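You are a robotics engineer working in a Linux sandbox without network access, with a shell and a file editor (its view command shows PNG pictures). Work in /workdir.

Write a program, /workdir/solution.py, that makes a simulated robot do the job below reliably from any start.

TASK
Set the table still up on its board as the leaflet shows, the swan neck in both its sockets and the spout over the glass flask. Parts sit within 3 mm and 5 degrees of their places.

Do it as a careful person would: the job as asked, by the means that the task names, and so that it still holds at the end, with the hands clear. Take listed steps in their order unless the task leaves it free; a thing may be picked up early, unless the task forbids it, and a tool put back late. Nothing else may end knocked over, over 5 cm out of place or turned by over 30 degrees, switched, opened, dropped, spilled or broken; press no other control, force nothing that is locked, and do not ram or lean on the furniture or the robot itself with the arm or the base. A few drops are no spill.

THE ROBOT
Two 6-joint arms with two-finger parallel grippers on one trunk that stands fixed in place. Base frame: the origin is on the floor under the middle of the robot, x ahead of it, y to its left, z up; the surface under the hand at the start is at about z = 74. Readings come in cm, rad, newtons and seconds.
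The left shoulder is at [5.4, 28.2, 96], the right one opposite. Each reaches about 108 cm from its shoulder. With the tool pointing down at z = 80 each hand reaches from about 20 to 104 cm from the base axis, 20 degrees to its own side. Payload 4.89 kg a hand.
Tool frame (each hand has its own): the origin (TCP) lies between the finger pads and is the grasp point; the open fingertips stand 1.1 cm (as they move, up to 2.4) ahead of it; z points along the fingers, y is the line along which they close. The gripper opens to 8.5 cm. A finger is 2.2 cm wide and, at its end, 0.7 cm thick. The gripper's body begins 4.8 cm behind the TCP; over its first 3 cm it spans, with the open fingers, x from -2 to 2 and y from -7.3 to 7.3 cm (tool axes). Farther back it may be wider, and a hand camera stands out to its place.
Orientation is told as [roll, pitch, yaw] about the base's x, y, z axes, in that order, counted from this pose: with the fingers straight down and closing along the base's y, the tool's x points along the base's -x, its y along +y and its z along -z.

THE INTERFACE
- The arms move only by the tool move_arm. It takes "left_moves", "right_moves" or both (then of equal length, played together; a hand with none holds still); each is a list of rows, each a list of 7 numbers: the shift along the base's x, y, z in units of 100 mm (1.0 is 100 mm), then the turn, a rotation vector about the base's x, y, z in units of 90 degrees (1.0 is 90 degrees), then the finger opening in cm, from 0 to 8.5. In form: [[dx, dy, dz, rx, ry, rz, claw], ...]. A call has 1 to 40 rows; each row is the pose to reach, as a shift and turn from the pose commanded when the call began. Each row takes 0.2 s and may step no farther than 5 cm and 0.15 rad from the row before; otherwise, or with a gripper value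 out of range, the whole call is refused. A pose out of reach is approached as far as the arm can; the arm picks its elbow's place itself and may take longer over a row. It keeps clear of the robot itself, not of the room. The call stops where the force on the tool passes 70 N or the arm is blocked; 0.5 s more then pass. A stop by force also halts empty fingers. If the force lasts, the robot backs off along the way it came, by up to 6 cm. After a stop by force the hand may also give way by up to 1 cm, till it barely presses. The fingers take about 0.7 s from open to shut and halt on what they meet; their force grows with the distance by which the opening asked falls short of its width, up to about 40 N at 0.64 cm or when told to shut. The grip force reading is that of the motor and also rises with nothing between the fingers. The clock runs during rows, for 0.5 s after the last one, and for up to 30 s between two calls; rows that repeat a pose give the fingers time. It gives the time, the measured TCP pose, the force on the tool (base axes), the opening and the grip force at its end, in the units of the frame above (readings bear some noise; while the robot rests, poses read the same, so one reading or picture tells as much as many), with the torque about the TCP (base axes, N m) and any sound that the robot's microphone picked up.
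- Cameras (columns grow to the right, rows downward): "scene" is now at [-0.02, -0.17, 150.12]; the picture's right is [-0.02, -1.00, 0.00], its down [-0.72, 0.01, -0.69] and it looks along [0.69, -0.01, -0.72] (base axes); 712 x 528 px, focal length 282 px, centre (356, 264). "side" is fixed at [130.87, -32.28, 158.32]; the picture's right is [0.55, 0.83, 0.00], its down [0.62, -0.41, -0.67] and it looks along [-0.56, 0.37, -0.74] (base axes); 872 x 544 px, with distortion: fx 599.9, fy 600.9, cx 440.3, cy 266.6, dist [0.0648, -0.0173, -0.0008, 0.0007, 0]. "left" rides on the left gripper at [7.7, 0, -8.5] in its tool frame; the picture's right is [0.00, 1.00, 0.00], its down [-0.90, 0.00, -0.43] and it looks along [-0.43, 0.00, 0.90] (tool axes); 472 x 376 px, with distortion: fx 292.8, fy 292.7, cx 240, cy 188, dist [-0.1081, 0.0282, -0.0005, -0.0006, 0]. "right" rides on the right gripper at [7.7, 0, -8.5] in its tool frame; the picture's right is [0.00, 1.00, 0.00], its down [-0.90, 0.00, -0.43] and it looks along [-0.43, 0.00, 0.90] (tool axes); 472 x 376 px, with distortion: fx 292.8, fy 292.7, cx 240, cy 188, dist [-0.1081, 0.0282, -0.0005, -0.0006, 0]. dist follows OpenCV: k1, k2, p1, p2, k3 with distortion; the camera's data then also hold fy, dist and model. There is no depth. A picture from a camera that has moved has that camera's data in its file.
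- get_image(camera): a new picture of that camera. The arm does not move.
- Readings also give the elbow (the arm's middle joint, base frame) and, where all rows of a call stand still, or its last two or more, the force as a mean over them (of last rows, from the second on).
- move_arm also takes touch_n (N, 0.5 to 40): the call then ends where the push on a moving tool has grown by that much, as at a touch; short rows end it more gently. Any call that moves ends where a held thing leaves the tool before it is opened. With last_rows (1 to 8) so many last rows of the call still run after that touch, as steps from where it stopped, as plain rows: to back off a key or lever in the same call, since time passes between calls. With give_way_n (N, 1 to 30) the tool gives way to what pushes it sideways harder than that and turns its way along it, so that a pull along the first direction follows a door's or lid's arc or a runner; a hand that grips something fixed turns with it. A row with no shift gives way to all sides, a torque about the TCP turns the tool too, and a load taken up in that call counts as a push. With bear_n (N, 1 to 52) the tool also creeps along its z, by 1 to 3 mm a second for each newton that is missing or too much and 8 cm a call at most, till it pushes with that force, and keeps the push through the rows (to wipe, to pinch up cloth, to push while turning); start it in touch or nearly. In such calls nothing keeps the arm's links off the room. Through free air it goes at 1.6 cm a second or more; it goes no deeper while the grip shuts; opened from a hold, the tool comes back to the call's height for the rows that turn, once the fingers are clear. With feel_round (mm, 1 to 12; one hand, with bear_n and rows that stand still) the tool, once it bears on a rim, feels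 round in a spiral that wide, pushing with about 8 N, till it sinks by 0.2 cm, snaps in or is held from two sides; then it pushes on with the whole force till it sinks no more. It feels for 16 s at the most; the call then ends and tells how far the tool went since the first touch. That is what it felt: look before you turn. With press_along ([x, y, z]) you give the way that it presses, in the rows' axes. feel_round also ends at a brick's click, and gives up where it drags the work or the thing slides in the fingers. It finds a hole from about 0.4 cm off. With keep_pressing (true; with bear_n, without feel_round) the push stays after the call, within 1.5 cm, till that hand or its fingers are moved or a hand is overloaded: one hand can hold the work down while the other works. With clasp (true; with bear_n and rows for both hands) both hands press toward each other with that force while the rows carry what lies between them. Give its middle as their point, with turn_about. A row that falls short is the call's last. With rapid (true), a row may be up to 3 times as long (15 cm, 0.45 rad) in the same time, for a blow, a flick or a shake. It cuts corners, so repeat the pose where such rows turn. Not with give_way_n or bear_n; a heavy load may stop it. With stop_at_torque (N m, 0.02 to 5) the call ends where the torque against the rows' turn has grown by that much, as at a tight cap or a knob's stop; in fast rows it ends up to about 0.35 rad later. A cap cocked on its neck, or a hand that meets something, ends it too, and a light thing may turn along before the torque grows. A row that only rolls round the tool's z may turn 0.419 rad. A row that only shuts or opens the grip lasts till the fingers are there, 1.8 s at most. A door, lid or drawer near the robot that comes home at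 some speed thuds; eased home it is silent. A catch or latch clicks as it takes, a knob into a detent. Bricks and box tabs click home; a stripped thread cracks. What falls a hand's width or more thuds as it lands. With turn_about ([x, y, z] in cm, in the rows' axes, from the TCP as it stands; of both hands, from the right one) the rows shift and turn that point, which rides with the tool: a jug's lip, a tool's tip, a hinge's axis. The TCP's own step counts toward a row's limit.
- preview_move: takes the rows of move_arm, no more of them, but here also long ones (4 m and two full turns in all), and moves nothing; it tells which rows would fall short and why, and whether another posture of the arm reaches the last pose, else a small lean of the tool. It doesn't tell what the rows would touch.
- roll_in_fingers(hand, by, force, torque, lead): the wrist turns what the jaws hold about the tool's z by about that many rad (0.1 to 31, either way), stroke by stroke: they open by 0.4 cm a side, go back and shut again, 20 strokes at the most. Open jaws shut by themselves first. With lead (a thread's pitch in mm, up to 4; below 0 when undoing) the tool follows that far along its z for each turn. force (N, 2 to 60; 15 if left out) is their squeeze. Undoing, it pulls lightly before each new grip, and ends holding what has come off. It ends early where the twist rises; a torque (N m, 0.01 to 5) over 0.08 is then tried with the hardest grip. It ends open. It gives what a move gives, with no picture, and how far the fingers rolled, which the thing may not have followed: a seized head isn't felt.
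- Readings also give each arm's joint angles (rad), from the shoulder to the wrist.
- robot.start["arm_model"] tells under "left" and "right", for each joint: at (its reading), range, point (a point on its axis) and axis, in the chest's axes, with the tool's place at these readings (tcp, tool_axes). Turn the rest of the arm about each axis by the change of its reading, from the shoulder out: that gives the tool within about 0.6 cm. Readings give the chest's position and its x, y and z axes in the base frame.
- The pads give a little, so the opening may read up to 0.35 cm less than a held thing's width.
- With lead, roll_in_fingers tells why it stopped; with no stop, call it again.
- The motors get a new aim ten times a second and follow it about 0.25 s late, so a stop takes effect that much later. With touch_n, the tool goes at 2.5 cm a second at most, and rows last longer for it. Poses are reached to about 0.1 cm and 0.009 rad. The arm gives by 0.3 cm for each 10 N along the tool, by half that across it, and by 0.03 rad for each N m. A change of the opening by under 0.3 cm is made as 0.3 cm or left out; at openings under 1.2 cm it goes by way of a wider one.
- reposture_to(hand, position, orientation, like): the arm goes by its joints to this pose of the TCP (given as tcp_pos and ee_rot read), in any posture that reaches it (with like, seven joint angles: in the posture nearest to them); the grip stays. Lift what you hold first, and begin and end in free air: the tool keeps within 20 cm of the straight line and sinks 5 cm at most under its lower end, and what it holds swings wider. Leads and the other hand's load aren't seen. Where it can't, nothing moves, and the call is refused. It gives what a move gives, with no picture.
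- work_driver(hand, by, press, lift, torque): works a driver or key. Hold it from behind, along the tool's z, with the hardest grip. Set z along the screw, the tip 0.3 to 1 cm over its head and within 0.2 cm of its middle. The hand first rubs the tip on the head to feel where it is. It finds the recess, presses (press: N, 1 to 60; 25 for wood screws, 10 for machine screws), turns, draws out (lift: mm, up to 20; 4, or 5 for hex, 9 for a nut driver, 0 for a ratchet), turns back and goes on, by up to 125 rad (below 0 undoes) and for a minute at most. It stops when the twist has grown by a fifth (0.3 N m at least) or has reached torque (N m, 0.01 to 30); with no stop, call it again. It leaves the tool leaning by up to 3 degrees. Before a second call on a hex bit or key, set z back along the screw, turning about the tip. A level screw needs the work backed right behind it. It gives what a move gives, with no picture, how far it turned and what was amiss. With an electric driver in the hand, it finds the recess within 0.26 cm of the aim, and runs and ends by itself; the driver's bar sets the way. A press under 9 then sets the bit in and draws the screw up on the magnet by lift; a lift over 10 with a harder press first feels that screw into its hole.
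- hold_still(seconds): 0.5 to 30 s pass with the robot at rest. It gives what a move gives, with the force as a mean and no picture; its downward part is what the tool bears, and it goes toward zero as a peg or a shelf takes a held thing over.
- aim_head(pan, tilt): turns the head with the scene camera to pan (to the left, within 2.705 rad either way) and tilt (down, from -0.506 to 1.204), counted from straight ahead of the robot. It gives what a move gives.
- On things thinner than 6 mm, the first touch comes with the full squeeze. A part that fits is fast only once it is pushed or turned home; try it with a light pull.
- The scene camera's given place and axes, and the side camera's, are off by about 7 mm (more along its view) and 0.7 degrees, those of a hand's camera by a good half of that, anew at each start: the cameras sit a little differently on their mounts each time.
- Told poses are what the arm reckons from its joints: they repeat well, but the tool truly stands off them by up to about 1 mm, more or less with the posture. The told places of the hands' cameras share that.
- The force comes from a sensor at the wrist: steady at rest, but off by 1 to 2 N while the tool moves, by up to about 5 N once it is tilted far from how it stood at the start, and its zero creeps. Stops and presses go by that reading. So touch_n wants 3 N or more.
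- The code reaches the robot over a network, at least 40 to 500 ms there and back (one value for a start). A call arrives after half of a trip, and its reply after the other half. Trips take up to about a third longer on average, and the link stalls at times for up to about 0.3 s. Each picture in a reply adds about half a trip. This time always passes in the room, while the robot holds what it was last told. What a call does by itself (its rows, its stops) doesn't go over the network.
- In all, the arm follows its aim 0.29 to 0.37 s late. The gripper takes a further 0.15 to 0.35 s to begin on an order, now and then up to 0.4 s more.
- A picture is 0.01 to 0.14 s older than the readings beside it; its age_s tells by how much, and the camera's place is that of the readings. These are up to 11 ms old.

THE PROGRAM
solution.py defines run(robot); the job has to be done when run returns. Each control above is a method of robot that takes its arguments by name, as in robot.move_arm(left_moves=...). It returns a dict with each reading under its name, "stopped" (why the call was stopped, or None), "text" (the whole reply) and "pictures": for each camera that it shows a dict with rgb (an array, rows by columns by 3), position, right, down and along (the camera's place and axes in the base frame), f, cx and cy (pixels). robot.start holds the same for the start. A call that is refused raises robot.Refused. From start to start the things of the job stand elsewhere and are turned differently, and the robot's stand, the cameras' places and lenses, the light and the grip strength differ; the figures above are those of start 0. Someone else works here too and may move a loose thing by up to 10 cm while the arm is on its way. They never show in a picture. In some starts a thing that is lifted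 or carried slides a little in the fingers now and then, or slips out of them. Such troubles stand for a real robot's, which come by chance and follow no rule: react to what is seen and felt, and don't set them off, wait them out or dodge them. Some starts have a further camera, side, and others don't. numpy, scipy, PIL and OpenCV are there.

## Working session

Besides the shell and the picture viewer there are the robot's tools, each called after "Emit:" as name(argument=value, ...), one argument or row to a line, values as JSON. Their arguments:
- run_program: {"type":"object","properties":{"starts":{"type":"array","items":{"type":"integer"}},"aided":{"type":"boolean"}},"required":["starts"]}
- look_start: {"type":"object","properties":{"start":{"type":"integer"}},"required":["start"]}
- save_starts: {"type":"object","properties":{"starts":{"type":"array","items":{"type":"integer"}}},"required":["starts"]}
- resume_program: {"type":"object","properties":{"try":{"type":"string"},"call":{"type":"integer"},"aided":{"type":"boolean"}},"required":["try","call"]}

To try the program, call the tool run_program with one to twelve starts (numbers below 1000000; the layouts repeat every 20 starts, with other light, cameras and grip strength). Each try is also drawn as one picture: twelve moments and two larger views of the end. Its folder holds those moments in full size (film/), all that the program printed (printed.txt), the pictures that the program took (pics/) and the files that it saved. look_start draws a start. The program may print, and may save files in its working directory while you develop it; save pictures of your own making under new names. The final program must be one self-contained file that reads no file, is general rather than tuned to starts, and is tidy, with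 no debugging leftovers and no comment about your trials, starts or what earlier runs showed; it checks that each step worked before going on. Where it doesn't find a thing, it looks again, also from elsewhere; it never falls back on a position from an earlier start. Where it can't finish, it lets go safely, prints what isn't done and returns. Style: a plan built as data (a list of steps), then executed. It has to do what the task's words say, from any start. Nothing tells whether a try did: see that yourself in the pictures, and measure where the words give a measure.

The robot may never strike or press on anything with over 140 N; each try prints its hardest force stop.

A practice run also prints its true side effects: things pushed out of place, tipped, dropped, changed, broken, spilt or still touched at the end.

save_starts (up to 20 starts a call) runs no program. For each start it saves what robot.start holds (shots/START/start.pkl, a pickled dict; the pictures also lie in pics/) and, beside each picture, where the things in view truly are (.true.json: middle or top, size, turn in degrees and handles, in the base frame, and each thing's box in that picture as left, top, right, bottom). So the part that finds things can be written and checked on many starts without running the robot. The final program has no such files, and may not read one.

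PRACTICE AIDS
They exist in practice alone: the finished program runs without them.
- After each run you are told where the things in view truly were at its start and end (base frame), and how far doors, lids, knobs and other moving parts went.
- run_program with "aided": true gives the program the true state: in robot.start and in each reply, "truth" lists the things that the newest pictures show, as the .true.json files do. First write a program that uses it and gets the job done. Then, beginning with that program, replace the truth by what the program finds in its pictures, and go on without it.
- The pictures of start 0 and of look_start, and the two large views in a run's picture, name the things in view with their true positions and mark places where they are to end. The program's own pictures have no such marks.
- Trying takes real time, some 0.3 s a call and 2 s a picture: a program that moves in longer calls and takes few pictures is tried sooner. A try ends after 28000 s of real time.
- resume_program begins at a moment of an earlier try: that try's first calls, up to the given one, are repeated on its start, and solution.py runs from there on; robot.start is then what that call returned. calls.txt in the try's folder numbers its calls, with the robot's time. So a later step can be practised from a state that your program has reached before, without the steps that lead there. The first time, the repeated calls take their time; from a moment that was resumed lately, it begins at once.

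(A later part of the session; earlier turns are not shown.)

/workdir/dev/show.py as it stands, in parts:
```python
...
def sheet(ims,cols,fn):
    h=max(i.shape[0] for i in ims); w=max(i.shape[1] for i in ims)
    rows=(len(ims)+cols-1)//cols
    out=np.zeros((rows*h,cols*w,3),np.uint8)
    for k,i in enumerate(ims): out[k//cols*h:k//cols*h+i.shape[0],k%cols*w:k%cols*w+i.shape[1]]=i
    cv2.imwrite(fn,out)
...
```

View /workdir/dev/a.png

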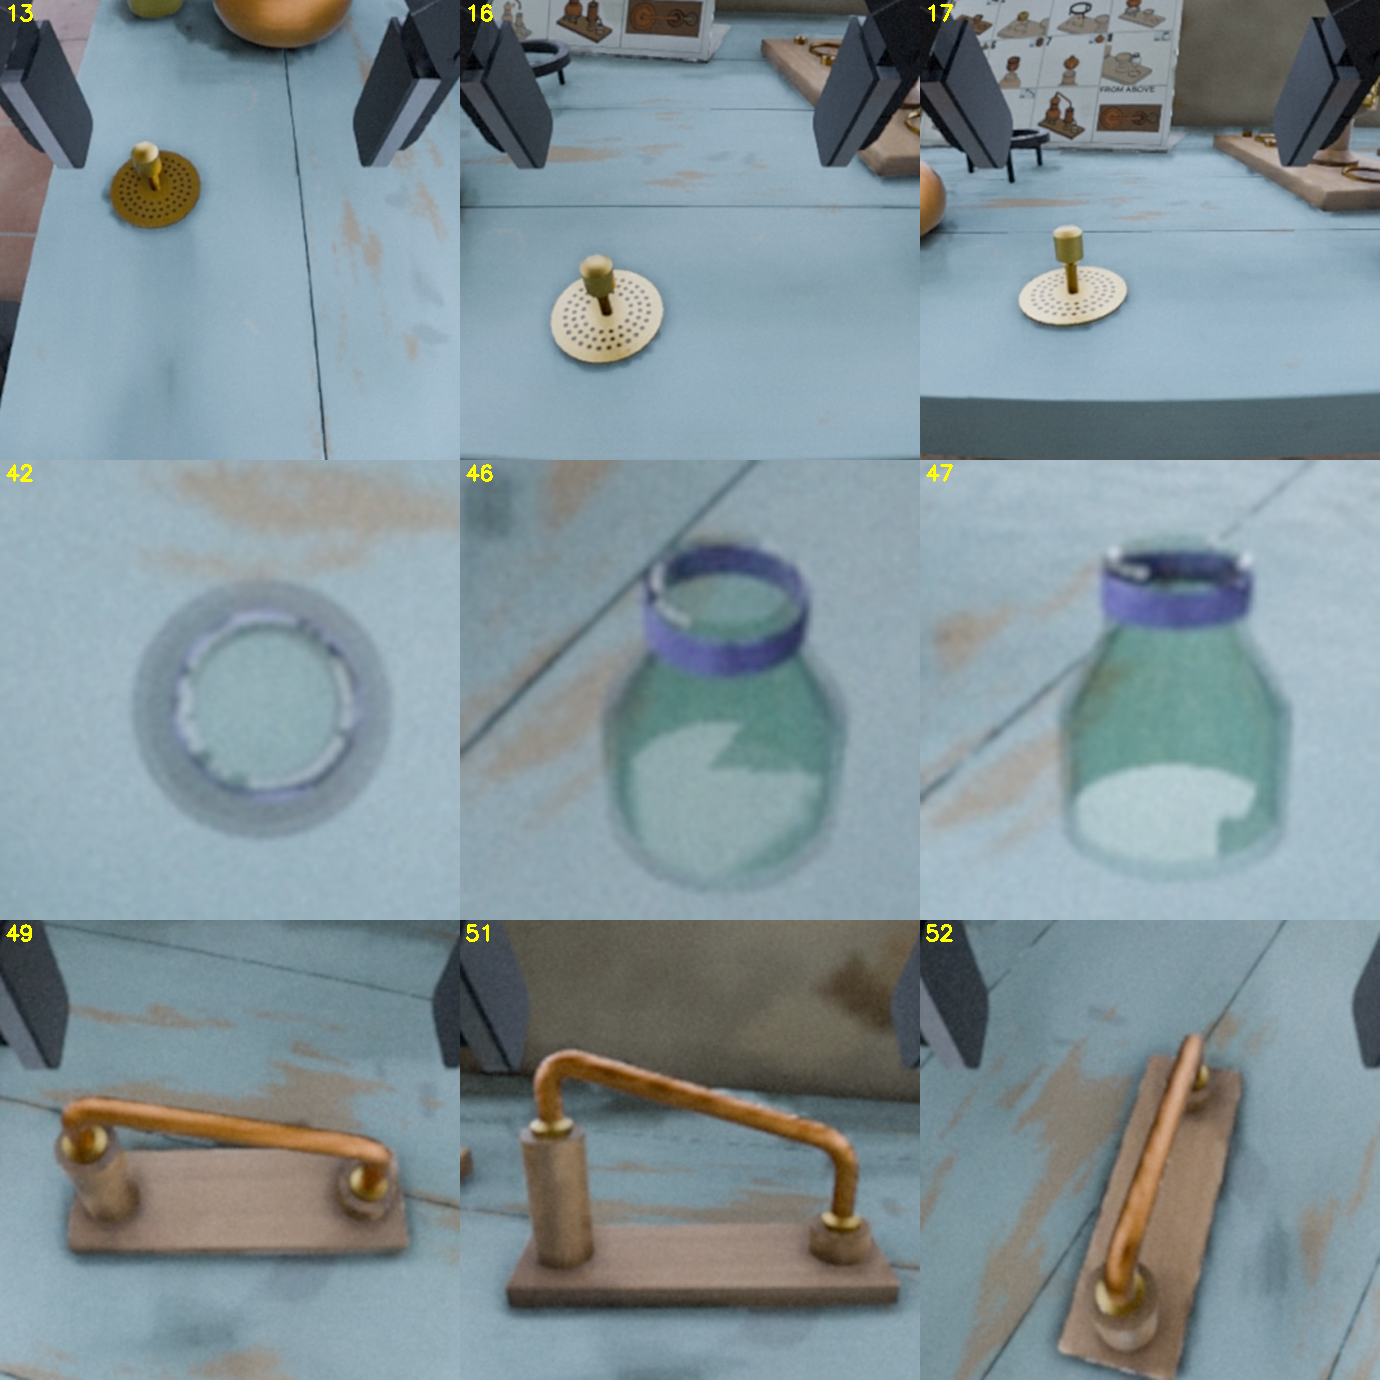

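View /workdir/dev/b.png

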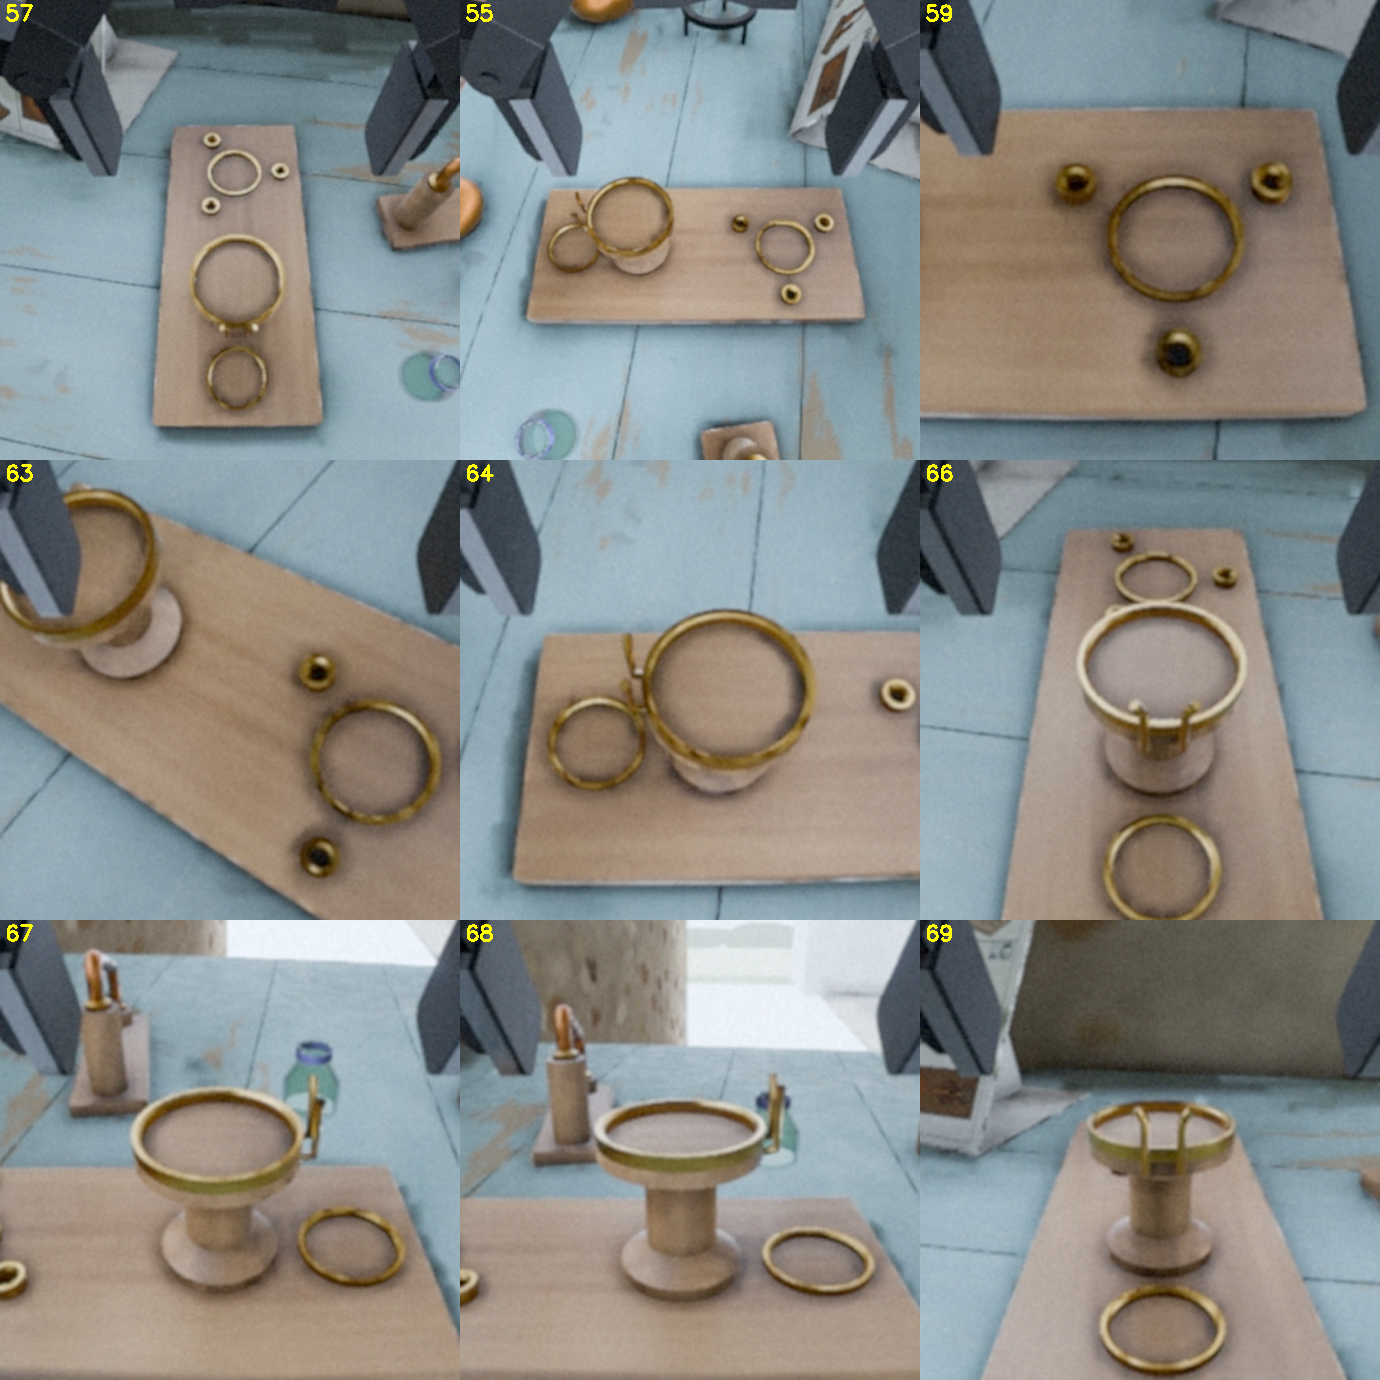

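```bash
cd /workdir; cat > dev/ba.py <<'E'
import pickle,cv2,numpy as np,sys
from scipy.spatial.transform import Rotation as Rot
from scipy.optimize import least_squares
S=pickle.load(open('runs/004_start0/shots.pkl','rb'))
def axes(s):
    R=np.stack([s['right'],s['down'],s['along']],1); u,_,v=np.linalg.svd(R); return u@v
for h in('left','right'):
    A=[(s['tcp'][1].T@(s['position']-s['tcp'][0]),s['tcp'][1].T@axes(s)) for s in S if s['cam']==h]
    print(h,np.mean([a for a,b in A],0),np.std([a for a,b in A],0),np.mean([b for a,b in A],0).round(4),np.std([b for a,b in A],0).max())
K=np.array([[292.8,0,240],[0,292.7,188],[0,0,1]]); D=S[0]['dist']
def proj(P,c,R,e=(0,0,0,0)):
    q=(P-c)@R; x,y=q[...,0]/q[...,2],q[...,1]/q[...,2]; r=x*x+y*y; k=1+(D[0]+e[3])*r+D[1]*r*r
    return np.stack([(x*k+2*D[2]*x*y+D[3]*(r+2*x*x))*(292.8+e[0])+240+e[1],(y*k+D[2]*(r+2*y*y)+2*D[3]*x*y)*(292.7+e[0])+188+e[2]],-1)
def cam(s,x): R=axes(s); return s['position']+R@x[:3], R@Rot.from_rotvec(x[3:6]).as_matrix()
def back(uv,c,R,z=74.,e=(0,0,0,0)):
    K2=K+np.array([[e[0],0,e[1]],[0,e[0],e[2]],[0,0,0]]); D2=D+np.array([e[3],0,0,0,0])
    n=cv2.undistortPoints(uv.reshape(-1,1,2).astype(float),K2,D2).reshape(-1,2); d=np.c_[n,np.ones(len(n))]@R.T
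    return c+d*((z-c[2])/d[:,2])[:,None]
if __name__=='__main__':
  out={}
  for h in('left','right'):
    x=np.zeros(6); idx=[i for i,s in enumerate(S) if s['cam']==h and s['along'][2]<-.6]
    for rnd in range(2):
        res=.06; gx,gy=np.meshgrid(np.arange(45,110,res),np.arange(-55,50,res),indexing='ij'); G=np.stack([gx,gy,0*gx+74],-1)
        W={}
        for i in idx:
            c,R=cam(S[i],x); q=(G-c)@R; ok=(q[...,2]>5)&(np.abs(q[...,0])<q[...,2]*.9)&(np.abs(q[...,1])<q[...,2]*.7)&(q[...,2]<32)
            uv=proj(G,c,R).astype(np.float32); uv[~ok]=-10
            im=S[i]['rgb'].astype(np.float32); f=np.log(im[...,0]+10)
            f=cv2.GaussianBlur(f,(0,0),.8)
            tab=((im[...,2]>im[...,0]*.8)&(im.mean(2)>70)).astype(np.uint8); tab[190:,:150]=0; tab[190:,330:]=0; tab[300:]=0
            tab=cv2.erode(cv2.morphologyEx(tab,cv2.MORPH_CLOSE,np.ones((7,7))),np.ones((9,9)),borderValue=0)
            w=cv2.remap(f,uv[...,0],uv[...,1],cv2.INTER_LINEAR); w=w-cv2.GaussianBlur(w,(0,0),10)
            W[i]=(w.astype(np.float16),cv2.remap(tab,uv[...,0],uv[...,1],cv2.INTER_NEAREST))
        M=[]; H=30; Sx=12 if rnd==0 else 5
        for a in idx:
            for b in idx:
                if b<=a: continue
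                m=cv2.erode(W[a][1]&W[b][1],np.ones((2*H+1,2*H+1)),borderValue=0)
                if m.sum()<10: continue
                wa=W[a][0].astype(np.float32); wb=W[b][0].astype(np.float32)
                pts=cv2.goodFeaturesToTrack(cv2.GaussianBlur(wa,(0,0),2),12,.1,30,mask=m,blockSize=25)
                if pts is None: continue
                for u,v in pts.reshape(-1,2).astype(int):
                    if min(u,v)<H+Sx or v+H+Sx>=wa.shape[0] or u+H+Sx>=wa.shape[1]: continue
                    r=cv2.matchTemplate(wb[v-H-Sx:v+H+Sx+1,u-H-Sx:u+H+Sx+1],wa[v-H:v+H+1,u-H:u+H+1],cv2.TM_CCOEFF_NORMED)
                    j,k=np.unravel_index(r.argmax(),r.shape)
                    if r.max()<.75 or min(j,k)==0 or max(j,k)==2*Sx: continue
                    g=np.array([r[j+1,k]-r[j-1,k],r[j,k+1]-r[j,k-1]])/2; xy=(r[j+1,k+1]+r[j-1,k-1]-r[j+1,k-1]-r[j-1,k+1])/4
                    Hs=np.array([[r[j+1,k]+r[j-1,k]-2*r[j,k],xy],[xy,r[j,k+1]+r[j,k-1]-2*r[j,k]]])
                    if np.linalg.eigvalsh(Hs).max()>-.012: continue
                    d=np.array([j,k])-Sx-np.linalg.solve(Hs,g)
                    M.append((a,b,proj(G[v,u],*cam(S[a],x)),proj(G[v,u]+[d[0]*res,d[1]*res,0],*cam(S[b],x))))
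        A=np.array([m[0] for m in M]);B=np.array([m[1] for m in M]);UA=np.array([m[2] for m in M]);UB=np.array([m[3] for m in M])
        def f(x):
            e=list(x[7:])+[0]*4
            PA=np.zeros((len(M),3));PB=PA.copy()
            for i in idx:
                if (A==i).any(): PA[A==i]=back(UA[A==i],*cam(S[i],x),74+x[6],e)
                if (B==i).any(): PB[B==i]=back(UB[B==i],*cam(S[i],x),74+x[6],e)
            return (PA-PB)[:,:2].ravel()
        for n in (11,7):
            r=least_squares(f,np.r_[x,np.zeros(n-6)],loss='cauchy',f_scale=.04); print(h,len(M),r.x.round(4),np.median(np.abs(r.fun)))
        x=r.x[:6]
    out[h]=x
  pickle.dump(out,open('dev/cal0.pkl','wb'))
E
time python3 dev/ba.py
```

```text
left [ 7.64776174e+00 -2.67176984e-04 -8.57045265e+00] [0.07268025 0.04732994 0.03534213] [[-1.000e-04 -9.025e-01 -4.306e-01]
 [ 1.000e+00  2.000e-04 -6.000e-04]
 [ 6.000e-04 -4.306e-01  9.025e-01]] 0.001574725982013351
right [ 7.66811711e+00  6.20392472e-03 -8.47138284e+00] [0.02973769 0.03927552 0.02167771] [[-1.000e-04 -9.024e-01 -4.308e-01]
 [ 1.000e+00 -0.000e+00 -3.000e-04]
 [ 3.000e-04 -4.308e-01  9.024e-01]] 0.0014676111670947566
left 27 [-2.6320e-01  1.6940e-01  3.2160e-01  1.5600e-02 -9.0000e-04  6.8000e-03
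  1.2420e-01 -1.9488e+00 -1.2429e+00 -4.1575e+00  1.1200e-02] 0.011385880108136348
left 27 [-0.2223  0.1636  0.2227  0.001   0.0014  0.0065  0.1262] 0.013208550297949984
left 32 [-2.7550e-01  1.7520e-01  2.7520e-01  1.6000e-02 -2.0000e-03  6.9000e-03
  1.2090e-01 -1.4679e+00 -1.7354e+00 -4.1973e+00  1.1400e-02] 0.01123933039496805
left 32 [-0.2293  0.1795  0.21    0.0017  0.0017  0.0067  0.1256] 0.014753079361277344
right 6 [-3.26730e+00 -7.64500e-01 -7.25900e-01  7.04000e-02  4.40000e-03
 -1.95000e-02 -1.28840e+00 -3.28804e+01 -4.39515e+01 -2.37129e+01
  9.01600e-01] 6.66347504321152e-05
right 6 [-0.3756 -1.2134 -0.1302 -0.0489  0.0237  0.006   0.4365] 0.0020997516233691726
right 8 [ 6.41500e-01  1.45600e-01 -2.66550e+00  9.07000e-02 -5.55000e-02
 -2.56000e-02  5.92400e-01  1.87382e+01 -2.09592e+01 -2.81759e+01
  9.92000e-02] 0.0073676414010357405
right 8 [ 0.6568 -0.33   -1.3644 -0.0284 -0.0027 -0.0068  1.114 ] 0.013273198645855189/workdir/dev/ba.py:28: RuntimeWarning: overflow encountered in cast
  uv=proj(G,c,R).astype(np.float32); uv[~ok]=-10

real	0m49.573s
user	0m48.327s
sys	0m2.136s
```

```bash
cd /workdir; cat > dev/side.py <<'E'
import sys; sys.path.insert(0,'dev')
from ba import *; from show import sheet
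CAL={'left':np.array([-.229,.18,.21,.0017,.0017,.0067]),'right':np.zeros(6)}
def plane(i,c,W,H,ppc,z0=74,u=None):
    s=S[i]; C,R=cam(s,CAL[s['cam']]); C=C-[0,0,.12 if s['cam']=='left' else 0]
    if u is None:
        d=np.array(c)-C[:2]; d/=np.linalg.norm(d); u=np.array([d[1],-d[0],0])
    a,z=np.meshgrid(np.arange(-W*ppc,W*ppc)/ppc,np.arange(H*ppc,-1*ppc,-1)/ppc)
    P=np.array([*c,z0])+a[...,None]*u+z[...,None]*[0,0,1]
    uv=proj(P,C,R).astype(np.float32)
    im=cv2.remap(s['rgb'][...,::-1],uv[...,0],uv[...,1],cv2.INTER_CUBIC); im=(255*(im/255.)**.7).astype(np.uint8).copy()
    for k in range(-int(W),int(W)+1):
        for j in range(0,int(H)+1):
            p=(int((k+W)*ppc),int((H-j)*ppc)); cv2.drawMarker(im,p,(0,0,255) if k and j else (255,0,0),cv2.MARKER_CROSS,7)
    for j in range(0,int(H)+1): cv2.putText(im,str(j),(2,int((H-j)*ppc)+4),0,.45,(0,255,255),1)
    return im
if __name__=='__main__':
    sheet([plane(5,(65.4,26),6,8.6,45),plane(11,(55.8,27.7),3,3.8,90),plane(17,(57.4,10.1),3,3.8,90),plane(29,(86.4,39.4),4,5.6,66),plane(35,(59.2,-10.6),4.2,6,64),plane(47,(74.9,-28.1),4,5.6,66)],3,'dev/a.png')
E
python3 dev/side.py
```

```text
left [ 7.64776174e+00 -2.67176984e-04 -8.57045265e+00] [0.07268025 0.04732994 0.03534213] [[-1.000e-04 -9.025e-01 -4.306e-01]
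 [ 1.000e+00  2.000e-04 -6.000e-04]
 [ 6.000e-04 -4.306e-01  9.025e-01]] 0.001574725982013351
right [ 7.66811711e+00  6.20392472e-03 -8.47138284e+00] [0.02973769 0.03927552 0.02167771] [[-1.000e-04 -9.024e-01 -4.308e-01]
 [ 1.000e+00 -0.000e+00 -3.000e-04]
 [ 3.000e-04 -4.308e-01  9.024e-01]] 0.0014676111670947566
```

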